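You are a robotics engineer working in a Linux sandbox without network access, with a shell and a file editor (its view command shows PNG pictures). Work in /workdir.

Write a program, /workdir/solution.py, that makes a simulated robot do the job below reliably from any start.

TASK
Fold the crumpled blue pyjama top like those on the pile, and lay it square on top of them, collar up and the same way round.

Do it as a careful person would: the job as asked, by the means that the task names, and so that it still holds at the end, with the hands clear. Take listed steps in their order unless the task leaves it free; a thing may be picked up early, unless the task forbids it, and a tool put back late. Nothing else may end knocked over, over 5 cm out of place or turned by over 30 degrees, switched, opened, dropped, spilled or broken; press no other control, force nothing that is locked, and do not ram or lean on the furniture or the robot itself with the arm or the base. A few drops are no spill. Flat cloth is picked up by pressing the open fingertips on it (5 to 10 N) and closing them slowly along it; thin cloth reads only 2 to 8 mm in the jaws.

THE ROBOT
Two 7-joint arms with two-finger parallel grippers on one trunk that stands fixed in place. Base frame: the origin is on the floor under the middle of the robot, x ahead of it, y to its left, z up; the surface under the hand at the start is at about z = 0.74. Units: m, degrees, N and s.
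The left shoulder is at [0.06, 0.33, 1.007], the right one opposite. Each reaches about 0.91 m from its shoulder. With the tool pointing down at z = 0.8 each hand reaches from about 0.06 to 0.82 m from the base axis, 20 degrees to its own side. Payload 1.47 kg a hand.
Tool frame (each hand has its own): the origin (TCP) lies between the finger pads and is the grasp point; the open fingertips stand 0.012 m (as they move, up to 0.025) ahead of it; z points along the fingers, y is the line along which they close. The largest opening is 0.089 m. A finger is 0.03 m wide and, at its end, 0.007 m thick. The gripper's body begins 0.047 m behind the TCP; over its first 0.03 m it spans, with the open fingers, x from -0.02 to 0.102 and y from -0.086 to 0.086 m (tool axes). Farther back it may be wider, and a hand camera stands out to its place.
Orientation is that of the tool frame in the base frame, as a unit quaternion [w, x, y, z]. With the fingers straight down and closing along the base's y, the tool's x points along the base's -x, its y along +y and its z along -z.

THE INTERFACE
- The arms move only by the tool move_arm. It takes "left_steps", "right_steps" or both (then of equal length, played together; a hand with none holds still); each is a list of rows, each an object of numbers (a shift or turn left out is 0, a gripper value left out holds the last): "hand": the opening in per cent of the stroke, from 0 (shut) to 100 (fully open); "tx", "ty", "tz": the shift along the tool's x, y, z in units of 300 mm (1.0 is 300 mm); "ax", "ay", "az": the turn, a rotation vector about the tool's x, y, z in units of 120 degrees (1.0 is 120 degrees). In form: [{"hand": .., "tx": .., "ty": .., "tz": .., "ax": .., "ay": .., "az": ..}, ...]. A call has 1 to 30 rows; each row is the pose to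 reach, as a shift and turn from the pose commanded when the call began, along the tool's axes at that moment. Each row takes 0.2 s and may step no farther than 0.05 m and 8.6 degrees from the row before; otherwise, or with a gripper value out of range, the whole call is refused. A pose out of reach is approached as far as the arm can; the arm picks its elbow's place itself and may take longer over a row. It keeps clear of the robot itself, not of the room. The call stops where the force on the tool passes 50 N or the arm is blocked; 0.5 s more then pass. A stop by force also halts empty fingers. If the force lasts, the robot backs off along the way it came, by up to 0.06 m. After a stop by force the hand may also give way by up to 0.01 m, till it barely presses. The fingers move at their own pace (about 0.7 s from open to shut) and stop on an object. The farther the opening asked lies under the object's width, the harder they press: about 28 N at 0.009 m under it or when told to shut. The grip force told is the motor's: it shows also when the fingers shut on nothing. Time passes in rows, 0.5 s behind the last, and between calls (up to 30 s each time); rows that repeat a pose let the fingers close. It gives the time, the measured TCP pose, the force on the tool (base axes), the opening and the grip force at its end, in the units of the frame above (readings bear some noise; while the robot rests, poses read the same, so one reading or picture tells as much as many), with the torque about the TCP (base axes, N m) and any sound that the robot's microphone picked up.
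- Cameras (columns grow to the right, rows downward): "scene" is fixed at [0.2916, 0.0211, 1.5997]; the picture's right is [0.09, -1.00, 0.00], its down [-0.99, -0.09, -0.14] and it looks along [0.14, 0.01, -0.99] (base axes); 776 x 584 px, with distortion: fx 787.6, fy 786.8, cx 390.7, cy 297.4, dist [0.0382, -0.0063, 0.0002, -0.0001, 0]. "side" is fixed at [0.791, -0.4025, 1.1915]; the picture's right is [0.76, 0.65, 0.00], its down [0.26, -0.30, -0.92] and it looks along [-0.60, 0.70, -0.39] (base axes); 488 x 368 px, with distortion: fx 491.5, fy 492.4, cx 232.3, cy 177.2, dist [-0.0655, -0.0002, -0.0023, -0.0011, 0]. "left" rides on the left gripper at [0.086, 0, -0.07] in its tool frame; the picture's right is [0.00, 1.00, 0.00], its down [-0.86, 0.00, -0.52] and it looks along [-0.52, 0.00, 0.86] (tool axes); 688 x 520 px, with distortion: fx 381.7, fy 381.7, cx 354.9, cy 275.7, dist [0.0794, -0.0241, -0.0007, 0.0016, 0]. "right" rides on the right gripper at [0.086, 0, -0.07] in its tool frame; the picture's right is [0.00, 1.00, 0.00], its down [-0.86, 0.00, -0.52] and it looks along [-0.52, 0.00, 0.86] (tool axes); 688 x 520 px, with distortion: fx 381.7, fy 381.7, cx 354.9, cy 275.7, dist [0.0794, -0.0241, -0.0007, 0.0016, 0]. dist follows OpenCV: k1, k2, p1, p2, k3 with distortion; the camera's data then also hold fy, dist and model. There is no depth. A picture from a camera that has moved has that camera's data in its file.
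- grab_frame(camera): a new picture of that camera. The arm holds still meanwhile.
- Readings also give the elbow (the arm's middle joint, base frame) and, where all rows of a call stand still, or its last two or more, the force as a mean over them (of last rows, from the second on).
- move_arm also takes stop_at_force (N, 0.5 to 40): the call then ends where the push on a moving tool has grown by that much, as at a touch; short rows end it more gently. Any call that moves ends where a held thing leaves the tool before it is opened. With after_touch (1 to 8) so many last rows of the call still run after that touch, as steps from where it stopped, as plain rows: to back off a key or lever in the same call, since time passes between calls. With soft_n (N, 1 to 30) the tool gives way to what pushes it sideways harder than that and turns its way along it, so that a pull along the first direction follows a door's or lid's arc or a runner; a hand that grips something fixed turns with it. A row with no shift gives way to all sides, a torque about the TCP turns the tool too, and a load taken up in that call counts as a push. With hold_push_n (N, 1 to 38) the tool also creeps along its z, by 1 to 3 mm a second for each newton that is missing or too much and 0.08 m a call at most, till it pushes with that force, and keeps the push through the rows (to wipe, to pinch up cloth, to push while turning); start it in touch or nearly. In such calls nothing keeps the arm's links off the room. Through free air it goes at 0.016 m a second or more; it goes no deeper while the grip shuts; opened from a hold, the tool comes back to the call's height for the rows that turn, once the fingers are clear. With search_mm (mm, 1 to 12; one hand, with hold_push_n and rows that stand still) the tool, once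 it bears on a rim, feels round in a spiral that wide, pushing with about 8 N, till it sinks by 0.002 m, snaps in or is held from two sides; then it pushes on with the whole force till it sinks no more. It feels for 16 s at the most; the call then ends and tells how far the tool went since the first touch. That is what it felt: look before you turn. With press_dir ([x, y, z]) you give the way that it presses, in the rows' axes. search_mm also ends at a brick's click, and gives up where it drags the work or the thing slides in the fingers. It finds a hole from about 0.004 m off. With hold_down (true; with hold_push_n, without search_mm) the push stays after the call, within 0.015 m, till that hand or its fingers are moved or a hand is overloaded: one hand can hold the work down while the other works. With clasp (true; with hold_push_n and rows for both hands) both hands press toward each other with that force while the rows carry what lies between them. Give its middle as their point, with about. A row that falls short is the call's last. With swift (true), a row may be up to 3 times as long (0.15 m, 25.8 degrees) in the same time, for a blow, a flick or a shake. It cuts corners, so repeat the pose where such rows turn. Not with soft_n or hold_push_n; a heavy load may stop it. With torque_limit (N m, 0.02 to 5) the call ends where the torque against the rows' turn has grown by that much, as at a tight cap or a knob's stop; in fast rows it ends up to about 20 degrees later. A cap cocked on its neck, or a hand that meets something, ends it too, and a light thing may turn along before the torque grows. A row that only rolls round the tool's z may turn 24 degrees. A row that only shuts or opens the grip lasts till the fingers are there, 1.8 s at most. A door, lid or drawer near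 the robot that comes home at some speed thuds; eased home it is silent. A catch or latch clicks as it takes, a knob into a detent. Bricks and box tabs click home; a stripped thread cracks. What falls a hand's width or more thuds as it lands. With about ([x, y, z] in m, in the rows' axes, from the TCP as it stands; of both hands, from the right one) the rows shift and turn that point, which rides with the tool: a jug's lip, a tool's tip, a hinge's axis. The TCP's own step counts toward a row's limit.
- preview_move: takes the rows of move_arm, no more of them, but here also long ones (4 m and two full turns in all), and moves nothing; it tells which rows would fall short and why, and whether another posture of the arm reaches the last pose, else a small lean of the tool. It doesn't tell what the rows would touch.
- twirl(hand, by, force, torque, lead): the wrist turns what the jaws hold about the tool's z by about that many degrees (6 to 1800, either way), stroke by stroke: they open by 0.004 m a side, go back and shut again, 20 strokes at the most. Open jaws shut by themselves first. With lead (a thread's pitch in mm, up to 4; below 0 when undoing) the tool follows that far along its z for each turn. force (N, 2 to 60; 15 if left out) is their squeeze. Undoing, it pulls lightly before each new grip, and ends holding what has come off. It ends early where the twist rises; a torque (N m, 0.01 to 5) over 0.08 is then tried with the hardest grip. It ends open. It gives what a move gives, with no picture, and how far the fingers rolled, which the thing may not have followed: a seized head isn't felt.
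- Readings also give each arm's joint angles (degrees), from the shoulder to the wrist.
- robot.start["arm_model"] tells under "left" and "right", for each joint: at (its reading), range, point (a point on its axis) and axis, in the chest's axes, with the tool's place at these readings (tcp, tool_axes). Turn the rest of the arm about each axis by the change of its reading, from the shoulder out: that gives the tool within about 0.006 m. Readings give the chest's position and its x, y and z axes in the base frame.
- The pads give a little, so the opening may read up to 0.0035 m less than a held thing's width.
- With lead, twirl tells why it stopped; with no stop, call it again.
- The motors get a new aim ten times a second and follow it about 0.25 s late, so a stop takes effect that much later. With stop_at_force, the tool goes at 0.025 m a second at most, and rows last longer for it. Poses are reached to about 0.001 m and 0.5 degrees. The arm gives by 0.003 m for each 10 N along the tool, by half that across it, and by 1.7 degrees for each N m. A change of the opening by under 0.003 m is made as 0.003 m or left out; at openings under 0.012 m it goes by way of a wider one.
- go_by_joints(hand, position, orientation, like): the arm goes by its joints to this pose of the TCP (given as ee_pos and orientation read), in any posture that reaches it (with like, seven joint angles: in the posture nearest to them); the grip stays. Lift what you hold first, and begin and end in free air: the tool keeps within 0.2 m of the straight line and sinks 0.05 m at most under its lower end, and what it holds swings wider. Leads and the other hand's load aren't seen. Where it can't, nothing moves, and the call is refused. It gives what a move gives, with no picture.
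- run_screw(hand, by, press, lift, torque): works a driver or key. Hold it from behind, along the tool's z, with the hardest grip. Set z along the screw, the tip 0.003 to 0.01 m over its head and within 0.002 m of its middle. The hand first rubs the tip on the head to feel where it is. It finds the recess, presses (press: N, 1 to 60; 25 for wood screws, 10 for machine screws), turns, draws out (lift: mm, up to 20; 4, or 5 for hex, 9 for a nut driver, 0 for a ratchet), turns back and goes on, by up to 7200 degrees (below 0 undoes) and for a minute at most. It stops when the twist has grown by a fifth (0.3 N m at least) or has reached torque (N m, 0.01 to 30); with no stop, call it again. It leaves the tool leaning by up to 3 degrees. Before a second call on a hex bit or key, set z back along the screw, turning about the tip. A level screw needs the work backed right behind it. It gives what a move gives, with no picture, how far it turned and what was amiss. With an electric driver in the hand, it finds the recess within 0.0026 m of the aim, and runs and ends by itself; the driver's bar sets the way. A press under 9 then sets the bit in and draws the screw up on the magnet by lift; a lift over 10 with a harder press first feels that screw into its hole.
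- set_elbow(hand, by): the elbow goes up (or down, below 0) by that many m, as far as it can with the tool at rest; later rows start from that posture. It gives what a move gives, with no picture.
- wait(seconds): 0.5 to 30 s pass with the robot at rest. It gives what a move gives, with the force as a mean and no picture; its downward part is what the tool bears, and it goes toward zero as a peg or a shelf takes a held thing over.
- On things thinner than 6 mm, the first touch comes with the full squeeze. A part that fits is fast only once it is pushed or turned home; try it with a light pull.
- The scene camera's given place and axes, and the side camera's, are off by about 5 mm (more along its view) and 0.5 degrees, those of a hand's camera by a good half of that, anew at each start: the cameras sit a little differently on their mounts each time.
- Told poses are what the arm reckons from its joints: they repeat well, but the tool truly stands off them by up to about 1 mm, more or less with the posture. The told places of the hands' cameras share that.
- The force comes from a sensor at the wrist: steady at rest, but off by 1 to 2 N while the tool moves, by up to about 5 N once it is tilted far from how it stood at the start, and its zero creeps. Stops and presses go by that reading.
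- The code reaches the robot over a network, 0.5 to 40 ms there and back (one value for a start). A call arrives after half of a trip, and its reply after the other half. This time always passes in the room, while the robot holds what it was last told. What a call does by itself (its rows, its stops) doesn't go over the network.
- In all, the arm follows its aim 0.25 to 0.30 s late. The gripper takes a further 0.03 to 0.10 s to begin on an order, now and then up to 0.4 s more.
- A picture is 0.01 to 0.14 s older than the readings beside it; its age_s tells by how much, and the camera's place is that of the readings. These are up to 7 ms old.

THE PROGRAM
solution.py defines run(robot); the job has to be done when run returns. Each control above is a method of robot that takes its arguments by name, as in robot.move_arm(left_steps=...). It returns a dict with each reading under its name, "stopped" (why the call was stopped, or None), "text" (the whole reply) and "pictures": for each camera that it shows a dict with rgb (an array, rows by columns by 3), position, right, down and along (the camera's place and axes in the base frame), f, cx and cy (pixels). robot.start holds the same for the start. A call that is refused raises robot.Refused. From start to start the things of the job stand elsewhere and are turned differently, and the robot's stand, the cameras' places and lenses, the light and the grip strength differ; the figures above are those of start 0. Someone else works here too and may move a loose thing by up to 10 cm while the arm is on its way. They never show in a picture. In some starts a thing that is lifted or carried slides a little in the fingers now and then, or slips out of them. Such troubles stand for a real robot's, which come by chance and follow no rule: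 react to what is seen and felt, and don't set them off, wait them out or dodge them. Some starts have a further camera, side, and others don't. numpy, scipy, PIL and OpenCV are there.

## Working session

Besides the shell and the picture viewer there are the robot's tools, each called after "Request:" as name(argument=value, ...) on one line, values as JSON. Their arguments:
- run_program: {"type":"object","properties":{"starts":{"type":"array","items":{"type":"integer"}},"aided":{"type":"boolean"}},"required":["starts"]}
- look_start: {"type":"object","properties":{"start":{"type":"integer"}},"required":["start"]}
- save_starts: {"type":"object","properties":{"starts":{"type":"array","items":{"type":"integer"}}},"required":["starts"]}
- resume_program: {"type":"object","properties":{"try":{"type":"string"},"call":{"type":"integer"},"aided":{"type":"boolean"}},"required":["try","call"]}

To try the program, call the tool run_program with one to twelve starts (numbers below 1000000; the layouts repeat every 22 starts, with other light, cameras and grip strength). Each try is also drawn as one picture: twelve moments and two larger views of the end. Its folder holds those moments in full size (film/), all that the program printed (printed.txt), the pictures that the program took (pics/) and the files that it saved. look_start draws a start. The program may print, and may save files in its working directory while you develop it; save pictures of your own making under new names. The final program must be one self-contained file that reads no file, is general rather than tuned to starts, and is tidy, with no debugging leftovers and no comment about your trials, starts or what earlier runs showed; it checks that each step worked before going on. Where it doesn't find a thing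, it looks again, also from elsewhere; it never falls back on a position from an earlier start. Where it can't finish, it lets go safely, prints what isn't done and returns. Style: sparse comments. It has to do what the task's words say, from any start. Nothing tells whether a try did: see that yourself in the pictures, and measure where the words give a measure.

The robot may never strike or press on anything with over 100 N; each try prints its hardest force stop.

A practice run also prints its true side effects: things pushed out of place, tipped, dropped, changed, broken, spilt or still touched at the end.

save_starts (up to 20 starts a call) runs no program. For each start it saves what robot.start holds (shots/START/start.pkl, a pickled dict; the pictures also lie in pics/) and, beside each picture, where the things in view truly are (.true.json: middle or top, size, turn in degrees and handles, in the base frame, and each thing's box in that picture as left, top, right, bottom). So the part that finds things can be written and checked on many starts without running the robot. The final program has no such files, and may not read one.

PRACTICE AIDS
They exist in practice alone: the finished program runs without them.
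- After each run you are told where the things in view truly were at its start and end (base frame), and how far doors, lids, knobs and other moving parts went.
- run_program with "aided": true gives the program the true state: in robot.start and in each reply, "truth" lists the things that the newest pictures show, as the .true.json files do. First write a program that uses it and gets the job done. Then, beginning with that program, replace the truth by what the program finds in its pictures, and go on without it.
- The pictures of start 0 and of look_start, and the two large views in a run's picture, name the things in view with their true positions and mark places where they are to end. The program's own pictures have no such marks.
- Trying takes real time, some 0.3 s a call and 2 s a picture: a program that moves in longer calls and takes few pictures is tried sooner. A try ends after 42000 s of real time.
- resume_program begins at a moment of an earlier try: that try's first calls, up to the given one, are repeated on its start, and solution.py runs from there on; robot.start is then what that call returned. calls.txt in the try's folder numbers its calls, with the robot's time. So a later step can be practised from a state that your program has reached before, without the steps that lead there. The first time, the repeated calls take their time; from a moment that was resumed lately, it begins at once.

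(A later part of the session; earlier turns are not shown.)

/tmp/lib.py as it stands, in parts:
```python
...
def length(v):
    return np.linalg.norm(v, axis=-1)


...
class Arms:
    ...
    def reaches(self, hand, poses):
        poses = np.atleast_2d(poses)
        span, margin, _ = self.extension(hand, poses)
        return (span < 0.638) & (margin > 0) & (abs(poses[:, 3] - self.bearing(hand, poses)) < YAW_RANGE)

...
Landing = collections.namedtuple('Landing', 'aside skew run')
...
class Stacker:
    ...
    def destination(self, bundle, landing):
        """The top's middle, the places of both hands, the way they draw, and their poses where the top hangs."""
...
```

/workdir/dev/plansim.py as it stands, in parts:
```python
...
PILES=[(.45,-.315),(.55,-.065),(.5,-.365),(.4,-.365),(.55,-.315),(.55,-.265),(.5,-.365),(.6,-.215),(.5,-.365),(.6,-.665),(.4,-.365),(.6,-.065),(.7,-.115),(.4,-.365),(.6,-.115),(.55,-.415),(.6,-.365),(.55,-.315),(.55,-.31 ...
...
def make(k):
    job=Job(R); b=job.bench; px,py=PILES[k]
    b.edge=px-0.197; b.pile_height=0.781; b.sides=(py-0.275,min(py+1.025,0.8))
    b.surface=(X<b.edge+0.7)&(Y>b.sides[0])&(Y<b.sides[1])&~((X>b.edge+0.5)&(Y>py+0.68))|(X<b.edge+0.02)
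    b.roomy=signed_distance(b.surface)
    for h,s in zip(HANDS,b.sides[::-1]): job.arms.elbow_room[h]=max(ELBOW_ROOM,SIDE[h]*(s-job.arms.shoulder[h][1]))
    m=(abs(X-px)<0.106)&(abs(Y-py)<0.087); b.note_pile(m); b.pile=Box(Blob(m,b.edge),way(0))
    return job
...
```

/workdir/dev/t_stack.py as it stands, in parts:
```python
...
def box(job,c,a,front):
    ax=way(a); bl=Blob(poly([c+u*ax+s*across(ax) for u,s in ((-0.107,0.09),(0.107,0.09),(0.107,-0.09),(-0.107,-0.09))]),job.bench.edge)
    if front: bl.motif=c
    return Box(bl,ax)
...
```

View /workdir/view/a.png

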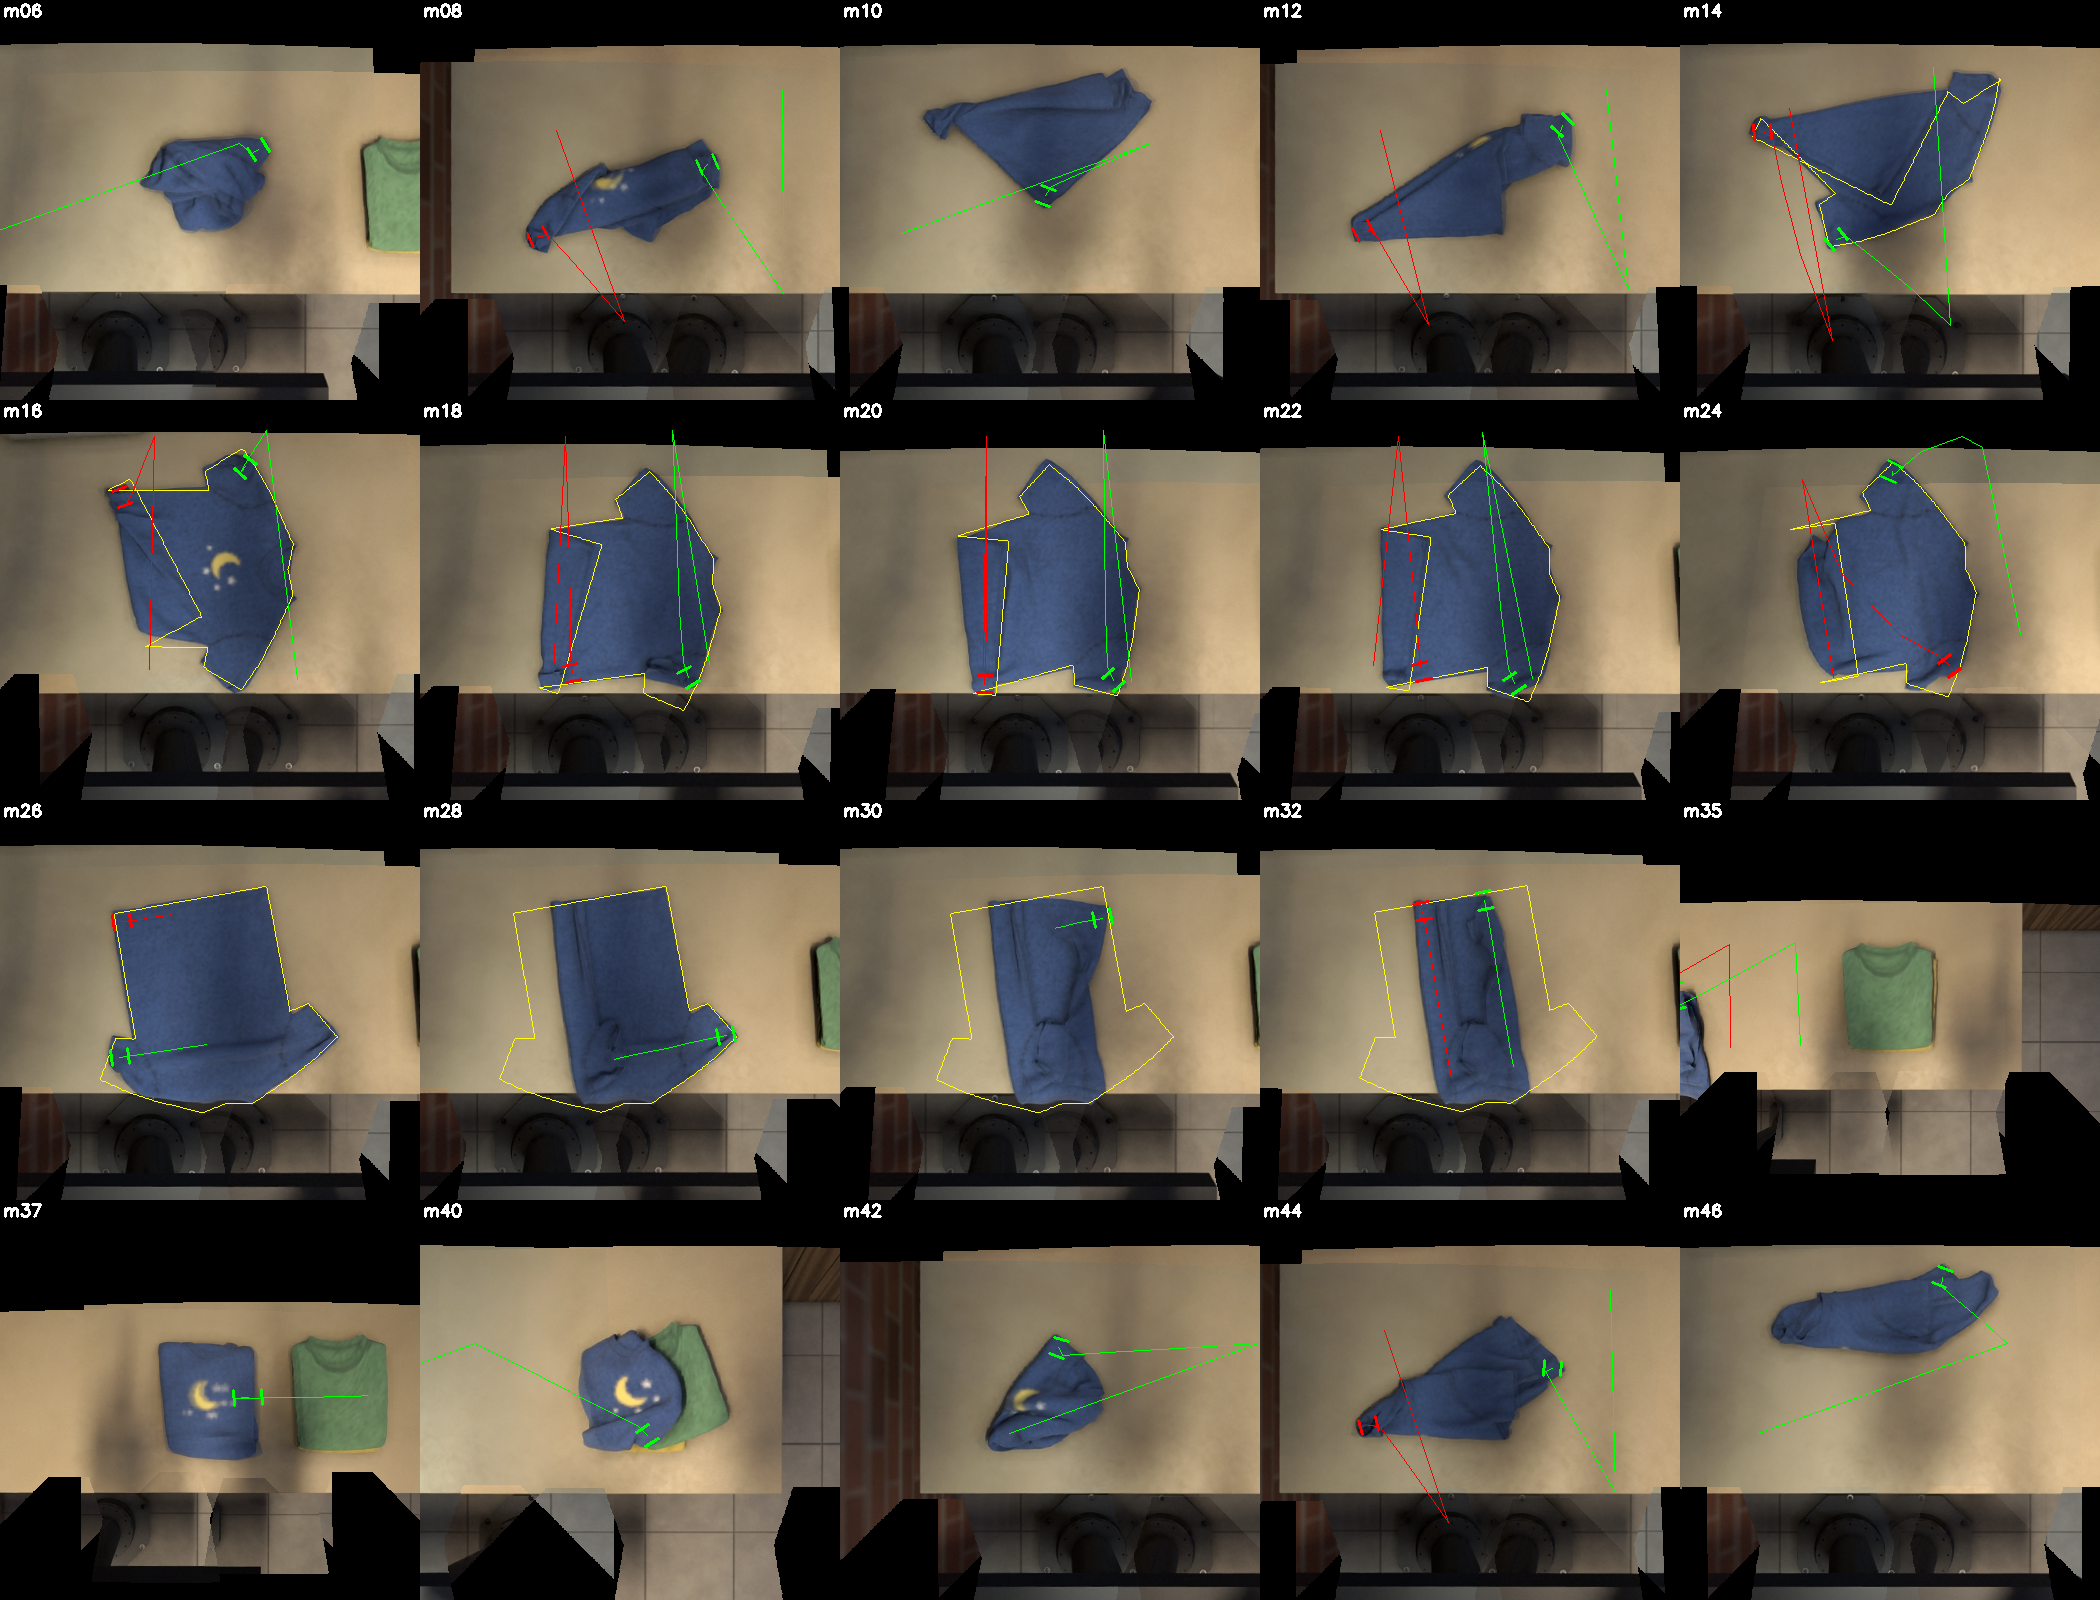

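```bash
cd /workdir; cat dev/t_feas.py; echo ------; cat dev/t_stack.py | head -60; echo -----; sed -n 1,200p dev/plansim.py | head -70
```

```text
import sys; sys.path.insert(0,'/workdir/dev')
from t_stack import *
import plansim
k=int(sys.argv[1]); job=make(k); st=job.stacker; w=job.bench.workplace
b0=box(job,w,0,0); L=st.landings(b0)
if len(sys.argv)>2: explain()
for tw in ([-120,-100,-90,-60,0,60,90,100,120] if len(sys.argv)<3 else [float(sys.argv[2])]):
    ax=way(180-tw); row=[]
    for x in (0.42,0.54,0.66):
        for y in (-0.12,0,0.12,0.24):
            m=np.array([x,y]); b=b0.moved(m+0.1*ax,ax); sp=st.crease_spots(b)
            if len(sys.argv)>2 and (x,y)!=(float(sys.argv[3]),float(sys.argv[4])): continue
            p=st.plan_carry(b,-1,L[:1]); rough=carrying(job.arms,job.bench,sp[1].point[None],sp[0].point[None])[0]
            row.append(f"{p.cost:3.0f}w{wrench(p):2.0f}/{min(rough,99):2.0f}" if p else f"     -/{min(rough,99):2.0f}")
        row.append('|')
    print(f'{tw:5.0f}',*row,flush=True)
------
import sys; sys.path.insert(0,'/workdir/dev')
from plansim import *
def box(job,c,a,front):
    ax=way(a); bl=Blob(poly([c+u*ax+s*across(ax) for u,s in ((-0.107,0.09),(0.107,0.09),(0.107,-0.09),(-0.107,-0.09))]),job.bench.edge)
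    if front: bl.motif=c
    return Box(bl,ax)
def sh(p): return ' '.join(f"{h[0]}({v[0]:.2f},{v[1]:.2f} {v[3]:.0f} {v[4]:.0f},{v[5]:.0f})" for h,v in sorted(p.items()))
def chain(k,c,a,verbose=False):
    job=make(k); st=job.stacker; front=False; out=[]
    for n in range(5):
        b=box(job,c,a,front); t=time.time()
        try: p,ax=st.next_step(b)
        except Trouble as e: out.append('TROUBLE'); break
        if len(p.ends)==2:
            s0=np.sign(across(b.axis)@(p.spots['left'].point-p.spots['right'].point)); s1=np.sign(across(ax)@(p.ends['left'][:2]-p.ends['right'][:2])); front^=bool(s0!=s1)
        c,a=p.centre,heading(ax); out.append(f"{'DRAG ' if len(p.ends)==1 else ''}{p.cost:.0f}>{r(c)}@{a:.0f}{'u' if front else 'd'} {time.time()-t:.0f}s")
        if verbose: out.append('\n     '+sh(p.poses)+' top '+sh({h:v[-1] for h,v in p.keys.items()})+' end '+sh(p.ends)+'\n')
        if length(c-job.bench.pile.centre)<0.02: break
    return out
if __name__=='__main__':
  for k in map(int,sys.argv[1].split(',')):
    job=make(k); w=job.bench.workplace
    print('L',k,PILES[k],'work',r(w),[tuple(np.round(l,3).tolist()) for l in job.stacker.landings(box(job,w,0,0))])
    for a in map(float,sys.argv[2].split(',')):
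        c=np.array([max(job.bench.edge+0.16+0.1*math.cos(math.radians(a)),0.5+0.1*math.cos(math.radians(a))),w[1]])
        print('  ',r(c),a,*chain(k,c,a,len(sys.argv)>3),flush=True)
-----
"""Planner-only run: ideal outcomes of each hold, exact plans for every step."""
import sys,pickle,time,json,os
os.environ['OMP_NUM_THREADS']='1';os.environ['OPENBLAS_NUM_THREADS']='1'
sys.path.insert(0,'/tmp')
from lib import *
cv2.setNumThreads(1)
PILES=[(.45,-.315),(.55,-.065),(.5,-.365),(.4,-.365),(.55,-.315),(.55,-.265),(.5,-.365),(.6,-.215),(.5,-.365),(.6,-.665),(.4,-.365),(.6,-.065),(.7,-.115),(.4,-.365),(.6,-.115),(.55,-.415),(.6,-.365),(.55,-.315),(.55,-.315),(.5,-.265),(.45,-.515),(.55,-.615)]
X,Y=np.meshgrid(MAP_X,MAP_Y,indexing='ij'); P=np.stack([X,Y],-1)
class R:
    start=pickle.load(open('/workdir/shots/0/start.pkl','rb'))
def poly(p):
    m=np.zeros(X.shape,np.uint8); cv2.fillPoly(m,[np.int32(np.round(to_cells(p)*16))],1,shift=4); return m>0
def make(k):
    job=Job(R); b=job.bench; px,py=PILES[k]
    b.edge=px-0.197; b.pile_height=0.781; b.sides=(py-0.275,min(py+1.025,0.8))
    b.surface=(X<b.edge+0.7)&(Y>b.sides[0])&(Y<b.sides[1])&~((X>b.edge+0.5)&(Y>py+0.68))|(X<b.edge+0.02)
    b.roomy=signed_distance(b.surface)
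    for h,s in zip(HANDS,b.sides[::-1]): job.arms.elbow_room[h]=max(ELBOW_ROOM,SIDE[h]*(s-job.arms.shoulder[h][1]))
    m=(abs(X-px)<0.106)&(abs(Y-py)<0.087); b.note_pile(m); b.pile=Box(Blob(m,b.edge),way(0))
    return job
def blob_of(job,c,t,front,kind,tuck=0.045):
    own=turned(P-c,-t); d=pattern_distance(own)<0
    if kind=='C': d=(d|(pattern_distance(mirrored(own,way(90),0.1))<0))&(own[...,1]<0.1)
    if kind=='H': d&=abs(own[...,0])+0.15*(own[...,1]-0.113)<0.241-tuck
    b=Blob(d&(X>job.bench.edge),job.bench.edge)
    if front and kind!='C': b.motif=c+turned(MOTIF,t)
    return b
def pose_after(job,plan,hang,c0):
    t=[heading(plan.onward)-heading(h.upward) for h in (hang,hang.flipped())]
    return t
def r(v): return np.round(v,2).tolist()
def folds(job,c,t,say):
    b=blob_of(job,c,t,False,'S'); fit=Fit.flat(b); hw=(job.bench.fold_size()[1]+TAPER)/2; out=[]
    for side in (1,-1):
        origin,upper=fit.place(np.c_[side*hw,[HEM_LINE,COLLAR_LINE]]); normal=-side*across(unit(upper-origin))
        spots=job.folder.flap_spots(fit,origin,normal,0.02); p=job.hands.plan_fold(spots,origin+SIDE_BULGE*normal,normal,0.015)
        out.append(f'side {p.cost:.1f}' if p and p.cost<10 else 'side ONE '+str([q and round(q.cost,1) for q in (job.hands.plan_fold([s],origin,normal,0.015) for s in spots)]))
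    ax=way(fit.turn+90); crease=fit.place([0,-0.002]); p=job.folder.plan_half(fit.place([0,HEM_LINE]),ax,0.161,crease)
    if not p: return out+['NO HALF']
    k=p.keys['left']; pull=(k[0][:2]-k[1][:2])@ax if len(k)==7 else 0
    out.append(f'half {p.cost:.1f} pull {pull:.2f}')
    m=crease-pull*ax; bl=Blob(poly([m+a*ax+s*across(ax) for a,s in ((-0.007,0.09),(0.217,0.09),(0.217,-0.09),(-0.007,-0.09))]),job.bench.edge)
    try: q,_=job.stacker.next_step(Box(bl,ax)); out.append(f'carry {r(q.centre)} {q.cost:.1f}')
    except Trouble: out.append('NO CARRY')
    return out
def run(k,front,noise=0.0,seed=0,say=print):
    rng=np.random.default_rng(seed); job=make(k); sp=job.spreader; b=job.bench; o=Outlook(job.arms,b,job.hands)
    c=b.workplace; strip=Blob(poly(c+turned(STRIP,60)),b.edge); p=sp.plan_pair(o,strip,strip.ends())
    t=heading(p.onward)-90; c=np.mean([e[:2] for e in p.ends.values()],0)-0.1*p.onward; kind='C'; txt=[f'L{k} f{front} C{r(c)}@{t+90:.0f}']
    job.hands.released=[e[:2] for e in p.ends.values()]
    for n in range(8):
        c=c+rng.normal(0,0.012*noise,2); t+=rng.normal(0,3*noise)
        names,p=sp.next_move(blob_of(job,c,t,front,kind),job.folder.foldable); sp.moves.append(names)
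        if names=='fold': say(' '.join(txt),'|',*folds(job,c,t,say),flush=True); return
        if names not in HOLDS: txt.append('UNTANGLE'); break
        own={h:turned(s.point-c,-t) for h,s in p.spots.items()}; e={h:v[:2] for h,v in p.ends.items()}
        up=HOLDS[names].upward; flip=np.sign(across(up)@(own['left']-own['right']))!=np.sign(across(p.onward)@(e['left']-e['right']))
        m=np.array([-1 if flip else 1,1]); t=heading(p.onward)-heading(up*m); c=(e['left']+e['right'])/2-turned(held_points(names).mean(0)*m,t)
        front^=int(flip); kind='H' if names==HEM else 'C' if names==CUFFS else 'S'; job.hands.released=list(e.values())
        txt.append(f"-{p.cost:.0f}-> {kind}{'fu' if front else 'dn'}{r(c)}@{wrap(t+90):.0f}")
    say(' '.join(txt),'| FAILED',flush=True)
WHY=collections.Counter()
def explain():
    inner=Hands.plan_move; feas=Hands.feasible
    def fe(self,poses,keys):
        ok=feas(self,poses,keys)
        if not ok:
            over={h:shifted(p,z=0.11) for h,p in poses.items()}; rows=self.arms.trace({h:[p,*keys[h]] for h,p in poses.items()},over); n=len(next(iter(rows.values())))
            for h,p in rows.items():
                sp,mg,_=self.arms.extension(h,p); yaw=abs(p[:,3]-self.arms.bearing(h,p))
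```

```bash
cd /workdir; cat dev/mock.py | head -150; cat dev/rs.py
```

```text
"""A crude offline stand-in: kinematic arms, one-layer PBD cloth, flat-shaded pictures."""
import sys, pickle, json, math, time, os
sys.path.insert(0, '/workdir/dev')
import numpy as np, cv2
from scipy.spatial.transform import Rotation as Rot
from scipy.spatial import Delaunay
from kin import Chain
from tools import project

HALF = np.array([[0, -0.208], [0.155, -0.208], [0.157, 0.046], [0.196, 0.038], [0.241, 0.113], [0.14, 0.175], [0.05, 0.215], [0, 0.205]])
PAT = np.vstack([HALF, HALF[-2:0:-1] * [-1, 1]])


class Cloth:
    def __init__(s, centre, xe, pile, rng):
        s.xe, s.pile = xe, pile
        rim = np.vstack([np.linspace(a, b, max(1, round(np.linalg.norm(b - a) / 0.03)) + 1)[:-1] for a, b in zip(PAT, np.roll(PAT, -1, 0))])
        g = np.array([[x + (j % 2) * 0.015, y] for j, y in enumerate(np.arange(-0.19, 0.22, 0.026)) for x in np.arange(-0.27, 0.27, 0.03)])
        P32 = PAT.astype(np.float32)
        g = g[[cv2.pointPolygonTest(P32, (float(p[0]), float(p[1])), True) > 0.014 for p in g]]
        s.uv = np.vstack([rim, g])
        T = Delaunay(s.uv).simplices
        s.T = T[[cv2.pointPolygonTest(P32, tuple(map(float, s.uv[t].mean(0))), True) > 0.001 for t in T]]
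        E = np.unique(np.sort(np.vstack([s.T[:, [0, 1]], s.T[:, [1, 2]], s.T[:, [0, 2]]]), 1), axis=0)
        s.sets = []
        left = list(map(tuple, E))
        while left:
            used, cur, rest = set(), [], []
            for a, b in left:
                if a in used or b in used: rest.append((a, b))
                else: cur.append((a, b)); used |= {a, b}
            c = np.array(cur); s.sets.append((c[:, 0], c[:, 1], np.linalg.norm(s.uv[c[:, 0]] - s.uv[c[:, 1]], axis=1)))
            left = rest
        s.D = np.linalg.norm(s.uv[:, None] - s.uv, axis=2)
        s.nb = np.argwhere((s.D > 0.045) & (s.D < 0.065) & (np.arange(len(s.uv))[:, None] < np.arange(len(s.uv))))
        s.nbl = s.D[s.nb[:, 0], s.nb[:, 1]]
        p = s.uv.copy()
        if os.environ.get('FLAT'): p = p @ np.array([[0, 1], [-1, 0]]) * [float(os.environ['FLAT']), 1]; centre = np.array([min(xe + 0.26, 0.62), max(0, pile[1] + 0.38)]) + p.mean(0)
        for k in range(0 if os.environ.get('FLAT') else 3):
            a = rng.uniform(0, 6.28); n = np.array([np.cos(a), np.sin(a)]); o = np.quantile(p @ n, 0.72)
            p = p - 2 * np.maximum(p @ n - o, 0)[:, None] * n
        s.x = np.c_[p - p.mean(0) + centre, np.full(len(p), 0.742)]
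        s.v = np.zeros_like(s.x); s.pins = {}; s.calm = 0

    def floor(s, x):
        f = np.where(x[:, 0] > s.xe, 0.742, 0.0)
        return np.where((abs(x[:, 0] - s.pile[0]) < 0.115) & (abs(x[:, 1] - s.pile[1]) < 0.095), 0.784, f)

    def step(s, dt, frames):
        if not s.pins and s.calm > 15: return
        w = np.ones(len(s.x)); x0 = s.x.copy()
        s.v[:, 2] -= 9.8 * dt; s.v *= 0.93
        x = s.x + s.v * dt
        for h, (idx, loc) in s.pins.items():
            p, R = frames[h]; x[idx] = p + loc @ R.T; w[idx] = 0
        for it in range(3):
            for a, b, l in s.sets:
                d = x[b] - x[a]; n = np.sqrt((d * d).sum(1)) + 1e-9
                c = d * ((n - l) / n / (w[a] + w[b] + 1e-9))[:, None]
                x[a] += c * w[a, None]; x[b] -= c * w[b, None]
            for h, (idx, loc) in s.pins.items():
                d = x - x[idx[0]]; n = np.sqrt((d * d).sum(1)) + 1e-9
                x -= d * (np.maximum(n - s.D[idx[0]] - 0.005, 0) / n * w)[:, None]
        a, b = s.nb.T; d = x[b] - x[a]; n = np.sqrt((d * d).sum(1)) + 1e-9
        c = d * (0.03 * (n - s.nbl) / n)[:, None]
        for k in range(3): x[:, k] += w * (np.bincount(a, c[:, k], len(x)) - np.bincount(b, c[:, k], len(x)))
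        f = s.floor(x); pen = f - x[:, 2]; hit = (pen > 0) & (w > 0)
        side = hit & (pen > 0.05)
        x[side, 0] = s.xe - 1e-4
        hit &= ~side
        x[hit, 2] = f[hit]
        d = x[hit, :2] - x0[hit, :2]; n = np.linalg.norm(d, axis=1) + 1e-9
        x[hit, :2] -= d * np.minimum(1, 0.7 * np.minimum(pen[hit], 0.003) / n)[:, None]
        s.v = (x - x0) / dt; s.x = x
        s.calm = s.calm + 1 if (abs(s.v).max() < 0.03 or not s.pins) else 0
        if s.pins: s.calm = -45


class Mock:
    class Refused(Exception): pass

    def __init__(s, k, seed=0):
        s.start = pickle.load(open(f'/workdir/shots/{k}/start.pkl', 'rb'))
        things = {t['name']: t for f in ('scene', 'left', 'right', 'side') if os.path.exists(f'/workdir/shots/{k}/pics/000_{f}.true.json') for t in json.load(open(f'/workdir/shots/{k}/pics/000_{f}.true.json'))['things']}
        s.pile = np.array(things['folded green pyjama top']['centre'][:2]); s.xe = s.pile[0] - 0.2
        s.cloth = Cloth(np.array(things['blue pyjama top']['centre'][:2]), s.xe, s.pile, np.random.default_rng(seed + k))
        s.ch = {h: Chain(s.start['arm_model'][h], np.array(s.start['chest position'])) for h in ('left', 'right')}
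        s.q = {h: np.radians(s.start[h + '_joint angles']) for h in s.ch}
        s.p = {h: np.array(s.start[h + '_ee_pos']) for h in s.ch}
        s.R = {h: Rot.from_quat(np.roll(s.start[h + '_orientation'], -1)).as_matrix() for h in s.ch}
        s.gap = {h: 0.089 for h in s.ch}; s.t = 0; s.awake = 0; s.warn = []
        s.cam = s.start['pictures']['left']
        s.start = {**s.start, 'truth': s.truth()}

    def truth(s):
        c = s.cloth
        near = lambda p: c.x[np.argmin(np.linalg.norm(c.uv - p, axis=1))].round(3).tolist()
        return [dict(name='blue pyjama top', centre=c.x.mean(0).tolist(), own_corners=[near(p) for p in ([-0.155, -0.215], [0.155, -0.215], [0.22, 0.08], [-0.22, 0.08])], neck=near([0, 0.203]), lies_open=0, top_z=0),
                dict(name='folded green pyjama top', centre=[*s.pile, 0.771], yaw=-90)]

    def tip(s, h):
        return s.p[h] + s.R[h][:, 2] * (0.025 - 0.013 * (s.gap[h] / 0.089) ** 2)

    def push(s, h):
        t = s.tip(h); low = t[2] - abs(s.R[h][2, :2]) @ [0.015, s.gap[h] / 2 + 0.007]
        on = np.linalg.norm(s.cloth.x - t, axis=1).min() < 0.03 and h not in s.cloth.pins
        return max(0, s.cloth.floor(t[None])[0] - 0.002 + 0.003 * on - low) / 0.00035

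    def reply(s, stopped=None):
        r = dict(stopped=stopped, text='', time_s=round(s.t, 1), pictures={}, truth=s.truth())
        F = {h: np.array([0, 0, s.push(h)]) for h in s.ch}
        if len(s.cloth.pins) == 2:
            a, b = (s.cloth.pins[h][0] for h in s.ch); d = s.tip('left') - s.tip('right')
            T = max(0, np.linalg.norm(d) - s.cloth.D[np.ix_(a, b)].min()) * 100 * d / np.linalg.norm(d)
            F['left'] = F['left'] - T; F['right'] = F['right'] + T
        for h in s.ch:
            pts = s.ch[h].fk(s.q[h])[2]
            r.update({h + '_ee_pos': s.p[h].round(4).tolist(), h + '_orientation': np.roll(Rot.from_matrix(s.R[h]).as_quat(), 1).round(4).tolist(),
                      h + '_ft_force': F[h].round(1).tolist(), h + '_finger_gap': max(s.gap[h], 0.004 * (h in s.cloth.pins)), h + '_finger_force': 0,
                      h + '_joint angles': np.degrees(s.q[h]).round(1).tolist(), h + '_elbow': pts[3].tolist()})
        return r

    def advance(s, goal, gaps, n=20):
        old = {h: (s.p[h], s.R[h]) for h in s.ch}
        for i in range(1, n + 1):
            for h, (p, R) in goal.items():
                s.p[h] = old[h][0] + (p - old[h][0]) * i / n
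                s.R[h] = old[h][1] @ Rot.from_rotvec(Rot.from_matrix(old[h][1].T @ R).as_rotvec() * i / n).as_matrix() if s.cloth.pins or i == n else s.R[h]
            s.cloth.step(0.01, {h: (s.p[h], s.R[h]) for h in s.ch})
        s.t += n * 0.01; s.awake += n * 0.01 * (s.cloth.calm <= 15)
        for h, g in gaps.items():
            if g < 0.004 <= s.gap[h]:
                t = s.tip(h); loc = (s.cloth.x - t) @ s.R[h]
                idx = np.flatnonzero((np.linalg.norm(s.cloth.x - t, axis=1) < 0.027))
                if len(idx):
                    idx = idx[np.argsort(np.linalg.norm(loc[idx], axis=1))]
                    s.cloth.pins[h] = (idx, (s.cloth.x[idx] - s.p[h]) @ s.R[h] * [1, 0.5, 1])
                    s.cloth.pins[h] = tuple(v[:1] for v in s.cloth.pins[h])
            if g > 0.012: s.cloth.pins.pop(h, None)
            s.gap[h] = g

    def move_arm(s, left_steps=None, right_steps=None, stop_at_force=None, **kw):
        steps = {h: v for h, v in (('left', left_steps), ('right', right_steps)) if v}
        json.dumps(steps)
        n = {len(v) for v in steps.values()}
        assert len(n) == 1 and 1 <= min(n) <= 30, n
        base = {h: (s.p[h].copy(), s.R[h].copy()) for h in steps}
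        for i in range(min(n)):
            goal, gaps = {}, {}
            for h, rows in steps.items():


KNOWN = {'011_start0': (0.247, 0.74, 0.7802, (0.448, -0.315), (0.609, 0.064), 19.5),
         '011_start1': (0.355, 0.7395, 0.7807, (0.55, -0.067), (0.574, 0.287), 76.8),
         '011_start3': (0.199, 0.7398, 0.7808, (0.405, -0.361), (0.561, 0.113), 30.1),
         '011_start4': (0.349, 0.7392, 0.78, (0.547, -0.318), (0.706, 0.067), -15.0),
         '011_start12': (0.505, 0.7399, 0.78, (0.706, -0.142), (0.688, 0.134), 83.2)}


def resumed(robot, name):
    job = Job(robot)
    b = job.bench
    b.edge, b.height, b.pile_height, pile, middle, axis = KNOWN[name]
    b.sides = np.array([pile[1] - 0.275, pile[1] + 1.025])
    b.surface = ((MAP_X < b.edge + 0.52)[:, None] & (MAP_Y > b.sides[0]) & (MAP_Y < b.sides[1]))
    b.surface = (MAP_X < b.edge + 0.7)[:, None] & (MAP_Y > b.sides[0]) & (MAP_Y < b.sides[1])
    b.roomy = signed_distance(b.surface)
    b.middle = np.array(middle)
    b.measure_pile(np.array(pile))
    return job, way(axis)


def peek(arms, hand, target, bearing, distance=0.33, tilt=62):
    """Pose from which the hand's camera, standing at that bearing from the target, looks at it."""
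    cam = np.r_[target[:2] + way(bearing) * distance * math.sin(math.radians(tilt)), target[2] + distance * math.cos(math.radians(tilt))]
    yaw = arms.bearing(hand, cam) + wrap(bearing - arms.bearing(hand, cam))
    pose = np.r_[cam, yaw, -way(bearing) * (tilt - 31 + 10)]
    pose[:3] -= tool_axes(pose)[0] @ HAND_CAMERA
    return pose


def snap(robot, tag, *cams):
    for cam in cams:
        try:
            robot.grab_frame(camera=cam)
        except Exception:
            pass
    note('PICS', tag, robot.calls)
```

```bash
cd /workdir; cp -r src src_015; cat > /tmp/t_land.py <<'E'
import sys; sys.path.insert(0,'/workdir/dev')
from t_stack import *
seen=set()
for k in range(22):
    if PILES[k] in seen: continue
    seen.add(PILES[k])
    job=make(k); st=job.stacker; b=box(job,job.bench.workplace,0,0); row=[]
    for run in (0.06,0.03):
        for a in np.arange(0,0.5,0.02):
            tops=st.destination(b,Landing(a,0,run))[3]
            if all(job.arms.reaches(h,t)[0] for h,t in tops.items()): break
        row.append(f'run {run} aside {a:.2f} lean {tops["left"][4:].round(0)}')
    leans=[]
    for a in np.arange(0,0.45,0.04):
        t=st.destination(b,Landing(a,0,0.06))[3]['left']; leans.append(int(length(t[4:])) if job.arms.reaches('left',t)[0] else -1)
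    print(k,PILES[k],row,leans)
E
python /tmp/t_land.py; grep -h "ACT.*wrench" runs/01[2-5]*/log.txt | cut -c1-250
```

```text
0 (0.45, -0.315) ['run 0.06 aside 0.00 lean [36. -7.]', 'run 0.03 aside 0.00 lean [30. -6.]'] [36, 28, 21, 11, 5, 0, 0, 0, 0, 0, 0, 0]
1 (0.55, -0.065) ['run 0.06 aside 0.00 lean [15.  0.]', 'run 0.03 aside 0.00 lean [10.  0.]'] [15, 11, 7, 1, 0, 0, 0, 0, 0, 0, 0, 0]
2 (0.5, -0.365) ['run 0.06 aside 0.00 lean [ 54. -15.]', 'run 0.03 aside 0.00 lean [ 50. -11.]'] [56, 49, 39, 26, 21, 15, 10, 5, 0, 0, 0, 0]
3 (0.4, -0.365) ['run 0.06 aside 0.00 lean [41. -7.]', 'run 0.03 aside 0.00 lean [39. -5.]'] [41, 30, 25, 11, 5, 0, 0, 0, 0, 0, 0, 0]
4 (0.55, -0.315) ['run 0.06 aside 0.00 lean [ 53. -12.]', 'run 0.03 aside 0.00 lean [49. -8.]'] [54, 47, 37, 28, 22, 17, 12, 7, 5, 3, 0, 0]
5 (0.55, -0.265) ['run 0.06 aside 0.00 lean [43. -7.]', 'run 0.03 aside 0.00 lean [37. -6.]'] [43, 36, 31, 21, 16, 11, 7, 5, 1, 0, 0, 0]
7 (0.6, -0.215) ['run 0.06 aside 0.00 lean [46. -4.]', 'run 0.03 aside 0.00 lean [37. -5.]'] [46, 38, 32, 24, 19, 16, 12, 10, 7, 6, 5, 4]
9 (0.6, -0.665) ['run 0.06 aside 0.36 lean [ 61. -17.]', 'run 0.03 aside 0.32 lean [ 59. -22.]'] [-1, -1, -1, -1, -1, -1, -1, -1, -1, 63, 52, 43]
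11 (0.6, -0.065) ['run 0.06 aside 0.00 lean [24. -2.]', 'run 0.03 aside 0.00 lean [18. -1.]'] [24, 19, 16, 11, 9, 7, 6, 5, 4, 4, 5, 6]
12 (0.7, -0.115) ['run 0.06 aside 0.00 lean [51. -8.]', 'run 0.03 aside 0.00 lean [45. -3.]'] [51, 46, 42, 35, 32, 28, 26, 25, 25, 24, 24, 25]
14 (0.6, -0.115) ['run 0.06 aside 0.00 lean [28. -4.]', 'run 0.03 aside 0.00 lean [24. -2.]'] [28, 23, 21, 14, 11, 9, 7, 6, 5, 4, 4, 5]
15 (0.55, -0.415) ['run 0.06 aside 0.06 lean [ 62. -21.]', 'run 0.03 aside 0.04 lean [ 56. -22.]'] [-1, -1, 59, 49, 39, 32, 26, 20, 15, 11, 6, 3]
16 (0.6, -0.365) ['run 0.06 aside 0.06 lean [ 62. -18.]', 'run 0.03 aside 0.04 lean [ 59. -17.]'] [-1, -1, 59, 48, 39, 33, 27, 22, 19, 15, 12, 9]
19 (0.5, -0.265) ['run 0.06 aside 0.00 lean [34. -4.]', 'run 0.03 aside 0.00 lean [29. -4.]'] [34, 26, 21, 11, 6, 1, 0, 0, 0, 0, 0, 0]
20 (0.45, -0.515) ['run 0.06 aside 0.08 lean [ 59. -25.]', 'run 0.03 aside 0.06 lean [ 59. -27.]'] [-1, -1, 64, 49, 45, 34, 26, 17, 11, 5, 0, 0]
21 (0.55, -0.615) ['run 0.06 aside 0.26 lean [ 57. -21.]', 'run 0.03 aside 0.24 lean [ 58. -18.]'] [-1, -1, -1, -1, -1, -1, -1, 57, 49, 39, 32, 26]
ACT cost 2.9  L(0.609,0.190 68 -32,-14) R(0.553,0.049 68 -20,13) -> L(0.455,-0.338 86 31,-22) R(0.458,-0.490 91 23,10) top L(0.653,-0.329 86 46,-31) R(0.656,-0.471 91 -1,8) wrench 13 on -176 keys 5 r2773
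ACT cost 3.9  L(0.617,0.160 67 -28,-4) R(0.556,0.018 67 -16,23) -> L(0.513,-0.288 91 30,-14) R(0.518,-0.442 92 23,16) top L(0.702,-0.288 91 53,-26) R(0.706,-0.433 92 3,15) wrench 17 on -178 keys 5 r4061
ACT cost 7.4  L(0.695,0.022 -11 0,0) R(0.538,0.052 -41 14,16) -> L(0.503,-0.283 91 31,1) R(0.508,-0.442 62 22,15) top L(0.702,-0.278 91 62,-18) R(0.706,-0.413 62 4,13) wrench 19 on -175 keys 5 r7660
ACT cost 2.4  L(0.491,0.060 -89 -24,-20) R(0.492,-0.082 -89 -24,15) -> L(0.404,-0.301 -88 30,-19) R(0.409,-0.443 -88 27,18) top L(0.630,-0.297 -88 32,-26) R(0.635,-0.430 -88 -1,18) wrench 13 on -178 keys 5 r2678
ACT cost 7.2  L(0.433,0.023 30 27,3) R(0.574,0.022 30 1,-12) -> L(0.354,-0.408 -58 29,-26) R(0.359,-0.549 -58 24,2) top L(0.562,-0.407 -58 41,-41) R(0.567,-0.537 -58 -0,1) wrench 18 on -178 keys 5 r4322
ACT cost 2.2  L(0.531,-0.050 -83 -21,-23) R(0.549,-0.189 -83 -26,12) -> L(0.446,-0.297 -88 25,-19) R(0.450,-0.437 -88 18,17) top L(0.652,-0.295 -88 36,-25) R(0.655,-0.426 -88 -0,17) wrench 13 on -178 keys 5 r5527
ACT cost 13.7  L(0.567,0.193 89 12,-20) R(0.564,0.036 89 24,5) -> L(0.568,-0.059 0 -20,-6) R(0.410,-0.059 0 4,15) top L(0.562,0.226 0 -23,-13) R(0.416,0.226 0 6,13) wrench 5 on -90 keys 5 r3497
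ACT cost 3.9  L(0.663,0.061 10 -10,-2) R(0.521,0.037 -5 7,23) -> L(0.448,-0.250 89 33,-13) R(0.452,-0.393 77 17,15) top L(0.693,-0.251 89 43,-20) R(0.697,-0.378 77 1,15) wrench 10 on -178 keys 5 r7530
```

```bash
cd /workdir; sed -n '176,209p' runs/015_start4/log.txt | grep -v "^FIT\|truth\|PICS" | sed 's/F\[[^]]*\] //g' | cut -c1-200; echo; n=$(grep -n "cost 58.6" runs/015_start16/log.txt | cut -d: -f1); sed -n "$((n-10)),$((n+40))p" runs/015_start16/log.txt | grep -v "^FIT\|truth\|PICS\|hold" | sed 's/F\[[^]]*\] //g' | cut -c1-200
```

```text
   #151 266.6s r2974 move2 L [0.379, -0.037, 0.827] g34.0 q[35, 14, 14, 123, -5, 42, 51] R [0.671, -0.083, 0.827] g34.0 q[37, 48, -24, 72, 20, 63, 12] 
   #152 267.8s r2988 move3 L [0.379, -0.035, 0.769] g34.0 q[36, 22, 12, 125, -8, 33, 53] R [0.671, -0.083, 0.767] g34.0 q[38, 53, -24, 74, 23, 56, 11] 
   #153 268.5s r3006 move1 L [0.379, -0.036, 0.768] g34.3 q[36, 22, 12, 124, -8, 33, 53] R [0.671, -0.082, 0.767] g34.0 q[38, 53, -24, 74, 23, 56, 11] 
   #154 269.3s r3026 move1 L [0.379, -0.035, 0.768] g34.3 q[36, 22, 12, 124, -8, 33, 53] R [0.671, -0.081, 0.766] g34.3 q[38, 53, -24, 74, 23, 55, 11] 
   #155 270.0s r3044 move1 L [0.379, -0.036, 0.768] g34.3 q[36, 22, 12, 124, -8, 33, 53] R [0.671, -0.081, 0.766] g34.3 q[38, 53, -23, 74, 23, 55, 11] 
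   #156 271.6s r3089 move5 L [0.38, -0.02, 0.768] g3.7 q[34, 20, 12, 127, -8, 32, 51] R [0.673, -0.065, 0.767] g4.4 q[38, 55, -23, 71, 22, 57, 13] 
   #157 274.5s r3158 move11 L [0.383, 0.08, 0.784] g3.1 q[11, 7, 19, 145, 56, 27, -21] R [0.671, 0.093, 0.779] g4.4 q[42, 64, -17, 53, 24, 55, 24] 
   #160 276.6s r3194 move6 L [0.384, 0.14, 0.885] g23.1 q[4, -13, 13, 148, 41, 48, -12] R [0.669, 0.151, 0.878] g23.5 q[47, 59, -21, 50, 26, 54, 28] 
   #161 279.3s r3202 move11 L [0.411, 0.212, 1.235] g88.7 q[-6, -40, 18, 116, 6, 72, 9] R [0.408, -0.058, 1.233] g88.7 q[81, -22, -22, 101, -34, 82, 58] 
FOUND blue top pics 2 z 0.747 area 0.0774 centre [0.555, 0.112] long [0.439]
BOX centre [0.561, 0.112] axis 2.9 w 0.192 l 0.421 fill 0.96 spill 0.009
STRIP at call 163
ACT cost 2.1  L(0.360,0.180 93 1,-15) R(0.367,0.034 93 -1,15) -> L(0.722,0.198 93 -8,-17) R(0.730,0.052 93 8,17)  on 3 keys 6 r3210
   #166 285.1s r3221 move14 L [0.36, 0.186, 0.882] g34.0 q[-19, -29, 38, 154, 41, 51, 81] R [0.369, 0.027, 0.883] g34.0 q[140, -9, -94, 134, 2, 34, -49] 
   #167 286.0s r3223 set_0 L [0.36, 0.186, 0.882] g34.0 q[-14, -27, 33, 155, 38, 50, 83] 
       ['left hand out of reach, approached as far as the arm can: row 1']
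   #168 286.8s r3225 set_0 R [0.368, 0.027, 0.883] g34.0 q[140, -9, -94, 134, 2, 34, -49] 
       ['right hand out of reach, approached as far as the arm can: row 1']
   #169 287.9s r3228 move2 L [0.359, 0.186, 0.832] g34.0 q[-13, -18, 35, 158, 42, 37, 79] R [0.368, 0.027, 0.831] g34.0 q[160, -18, -115, 136, -10, 26, -41] 
   #170 289.3s r3241 move3 L [0.36, 0.186, 0.772] g34.0 q[-13, -2, 38, 159, 45, 21, 74] R [0.367, 0.028, 0.772] g34.0 q[169, -28, -127, 135, -31, 19, -27] 
   #171 290.0s r3254 move1 L [0.36, 0.186, 0.771] g34.0 q[-13, -2, 38, 159, 45, 20, 74] R [0.367, 0.028, 0.769] g34.0 q[169, -29, -127, 135, -34, 19, -25] 
   #172 290.8s r3272 move1 L [0.362, 0.186, 0.77] g34.3 q[-13, -1, 38, 159, 45, 20, 74] R [0.368, 0.028, 0.768] g34.0 q[169, -30, -127, 135, -36, 19, -23] 
   #173 292.3s r3310 move5 L [0.377, 0.186, 0.771] g7.1 q[-14, 0, 36, 156, 39, 20, 78] R [0.383, 0.03, 0.769] g7.1 q[167, -33, -126, 132, -38, 22, -23] 
   #174 296.9s r3414 move17 L [0.714, 0.206, 0.822] g6.8 q[-6, 56, 21, 59, 0, 71, 99] R [0.708, 0.043, 0.846] g6.5 q[175, -85, -89, 55, -80, 75, -42] 
       ['right hand out of reach, approached as far as the arm can: row 16 (row 16: joint 1 at its end (1 is at the shoulder); short by 0.024 m and 0.0 degrees)']
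   #177 299.2s r3452 move6 L [0.732, 0.207, 0.831] g25.8 q[-5, 59, 21, 52, 0, 74, 99] R [0.71, 0.042, 0.847] g25.5 q[175, -85, -89, 55, -80, 75, -43] 
       ['right hand out of reach, approached as far as the arm can: row 3 (row 3: joint 1 at its end (1 is at the shoulder); short by 0.017 m and 1.0 degrees)']
   #178 303.4s r3461 go_b0 R [0.46, -0.35, 1.186] g25.5 q[-2, -10, 0, 91, 0, 98, -2] 
   #179 307.5s r3471 move14 L [0.412, 0.248, 1.236] g88.7 q[-15, -40, 18, 114, 10, 77, 1] R [0.409, -0.023, 1.236] g88.4 q[5, -19, 36, 97, -9, 75, 43] 

   #125 214.5s r2696 move6 L [0.802, 0.215, 0.876] g22.4 q[28, 58, -30, 55, 9, 56, 60] R [0.795, -0.191, 0.877] g22.0 q[20, 56, -24, 54, 33, 61, -158] 
   #126 219.2s r2708 move21 L [0.513, 0.154, 1.236] g88.8 q[57, -17, -23, 98, -24, 72, 36] R [0.514, -0.116, 1.236] g88.8 q[78, -15, -37, 94, -29, 74, 42] 
FOUND blue top pics 2 z 0.745 area 0.1077 centre [0.6, 0.021] long [0.509]
ACT cost 58.6 hem1+hem-1 L(0.435,0.151 -72 0,0) R(0.460,-0.120 93 0,0) -> L(0.838,0.136 -99 21,-11) R(0.741,-0.100 66 3,5)  on -20 keys 4 r2715
   #129 227.8s r2736 move14 L [0.436, 0.15, 0.878] g33.6 q[73, -4, -47, 135, -4, 47, -42] R [0.46, -0.121, 0.878] g34.0 q[97, 10, -71, 128, 12, 49, -75] 
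   #130 228.6s r2739 set_0 L [0.436, 0.15, 0.878] g33.6 q[73, -4, -47, 135, -4, 47, -42] 
       ['left hand out of reach, approached as far as the arm can: row 1']
   #131 229.4s r2741 set_0 R [0.46, -0.121, 0.878] g34.0 q[97, 10, -71, 128, 12, 49, -75] 
       ['right hand out of reach, approached as far as the arm can: row 1']
   #132 230.6s r2744 move2 L [0.435, 0.151, 0.828] g33.6 q[72, 4, -47, 139, 5, 38, -50] R [0.46, -0.12, 0.827] g34.0 q[87, 18, -60, 130, 23, 42, -83] 
   #133 231.8s r2754 move3 L [0.435, 0.151, 0.768] g33.6 q[69, 16, -42, 139, 23, 29, -63] R [0.46, -0.121, 0.768] g34.0 q[79, 27, -50, 130, 36, 36, -91] 
   #134 232.5s r2770 move1 L [0.436, 0.151, 0.767] g33.6 q[69, 17, -41, 139, 23, 29, -64] R [0.46, -0.121, 0.767] g34.4 q[78, 27, -50, 130, 36, 36, -91] 
   #135 233.3s r2785 move1 L [0.436, 0.151, 0.767] g33.6 q[69, 17, -41, 139, 23, 29, -64] R [0.461, -0.121, 0.767] g34.4 q[78, 27, -49, 130, 36, 36, -91] 
   #136 234.8s r2830 move5 L [0.447, 0.154, 0.767] g4.8 q[67, 18, -41, 137, 24, 30, -65] R [0.477, -0.119, 0.768] g4.0 q[75, 29, -48, 127, 37, 38, -93] 
   #137 238.4s r2927 move15 L [0.391, 0.303, 1.207] g4.4 q[73, -34, -41, 96, -20, 109, -69] R [0.299, 0.056, 1.194] g4.0 q[102, -7, -40, 86, -4, 92, -3] 
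   #138 239.3s r2949 move1 L [0.396, 0.316, 1.208] g4.4 q[73, -34, -42, 95, -21, 110, -71] R [0.294, 0.043, 1.193] g4.0 q[102, -10, -38, 89, -6, 92, -2] 
   #141 244.0s r3069 move15 L [0.834, 0.151, 0.782] g4.4 q[172, -76, -133, 47, -47, 47, -72] R [0.734, -0.114, 0.776] g4.0 q[36, 64, -38, 59, 44, 64, -67] 
   #144 246.2s r3117 move6 L [0.884, 0.132, 0.877] g23.6 q[172, -73, -132, 47, -53, 33, -68] R [0.787, -0.136, 0.875] g23.2 q[30, 61, -38, 50, 42, 65, -66] 
   #145 250.3s r3127 move14 L [0.459, 0.239, 1.235] g88.8 q[136, 43, -146, 111, 29, 75, -11] R [0.458, -0.033, 1.235] g88.8 q[133, 37, -120, 93, 24, 76, 16] 
FOUND blue top pics 2 z 0.745 area 0.1335 centre [0.619, 0.077] long [0.505]
READY foldable True rough 1.5 corners [0.001, 0.039, 0.019, 0.005] neck 0.008 hem 0.011
FLAT at call 147
ACT cost 0.4 fold L(0.447,-0.081 -20 5,-2) R(0.726,-0.114 -20 0,0) -> L(0.519,0.118 -20 -9,-39) R(0.759,-0.023 -20 9,12)  on 70 keys 6 r3148
   #150 258.9s r3160 move11 L [0.447, -0.023, 0.943] g34.0 q[118, 37, -86, 113, 38, 60, 0] R [0.702, -0.109, 0.912] g34.0 q[172, -54, -127, 60, -42, 79, 55] 
       ['left hand out of reach, approached as far as the arm can: row 10 (row 10: the arm would meet the other arm; short by 0.042 m and 3.0 degrees)']
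   #151 260.1s r3163 set_0 L [0.447, -0.023, 0.943] g34.0 q[108, 16, -68, 115, 12, 51, 18] 
       ['left hand out of reach, approached as far as the arm can: row 1']
   #152 261.1s r3165 set_0 R [0.702, -0.109, 0.912] g34.0 q[175, -51, -134, 61, -36, 76, 53] 
       ['right hand out of reach, approached as far as the arm can: row 1']
   #153 262.2s r3168 move3 L [0.445, -0.08, 0.828] g34.0 q[90, 34, -48, 108, 31, 46, 6] R [0.727, -0.113, 0.83] g34.0 q[175, -69, -122, 49, -52, 80, 55] 
   #154 263.4s r3180 move3 L [0.444, -0.08, 0.768] g34.0 q[85, 40, -41, 109, 36, 39, 3] R [0.726, -0.115, 0.768] g34.0 q[174, -74, -124, 51, -55, 75, 56] 
   #155 264.1s r3194 move1 L [0.444, -0.08, 0.768] g34.0 q[85, 40, -41, 109, 36, 39, 3] R [0.726, -0.114, 0.768] g34.4 q[174, -74, -124, 51, -55, 75, 56] 
   #156 264.8s r3206 move1 L [0.444, -0.08, 0.768] g34.0 q[85, 40, -41, 109, 36, 39, 3] R [0.726, -0.114, 0.768] g34.4 q[174, -74, -124, 51, -55, 75, 56] 
   #157 266.4s r3237 move5 L [0.449, -0.066, 0.768] g4.4 q[84, 38, -41, 111, 37, 38, 1] R [0.73, -0.099, 0.768] g3.6 q[175, -89, -89, 44, -90, 90, 59] 
   #158 269.4s r3300 move12 L [0.504, 0.085, 0.852] g4.4 q[62, 19, -45, 121, 53, 53, -36] R [0.748, -0.051, 0.808] g3.2 q[175, -86, -90, 46, -85, 81, 61] 
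```

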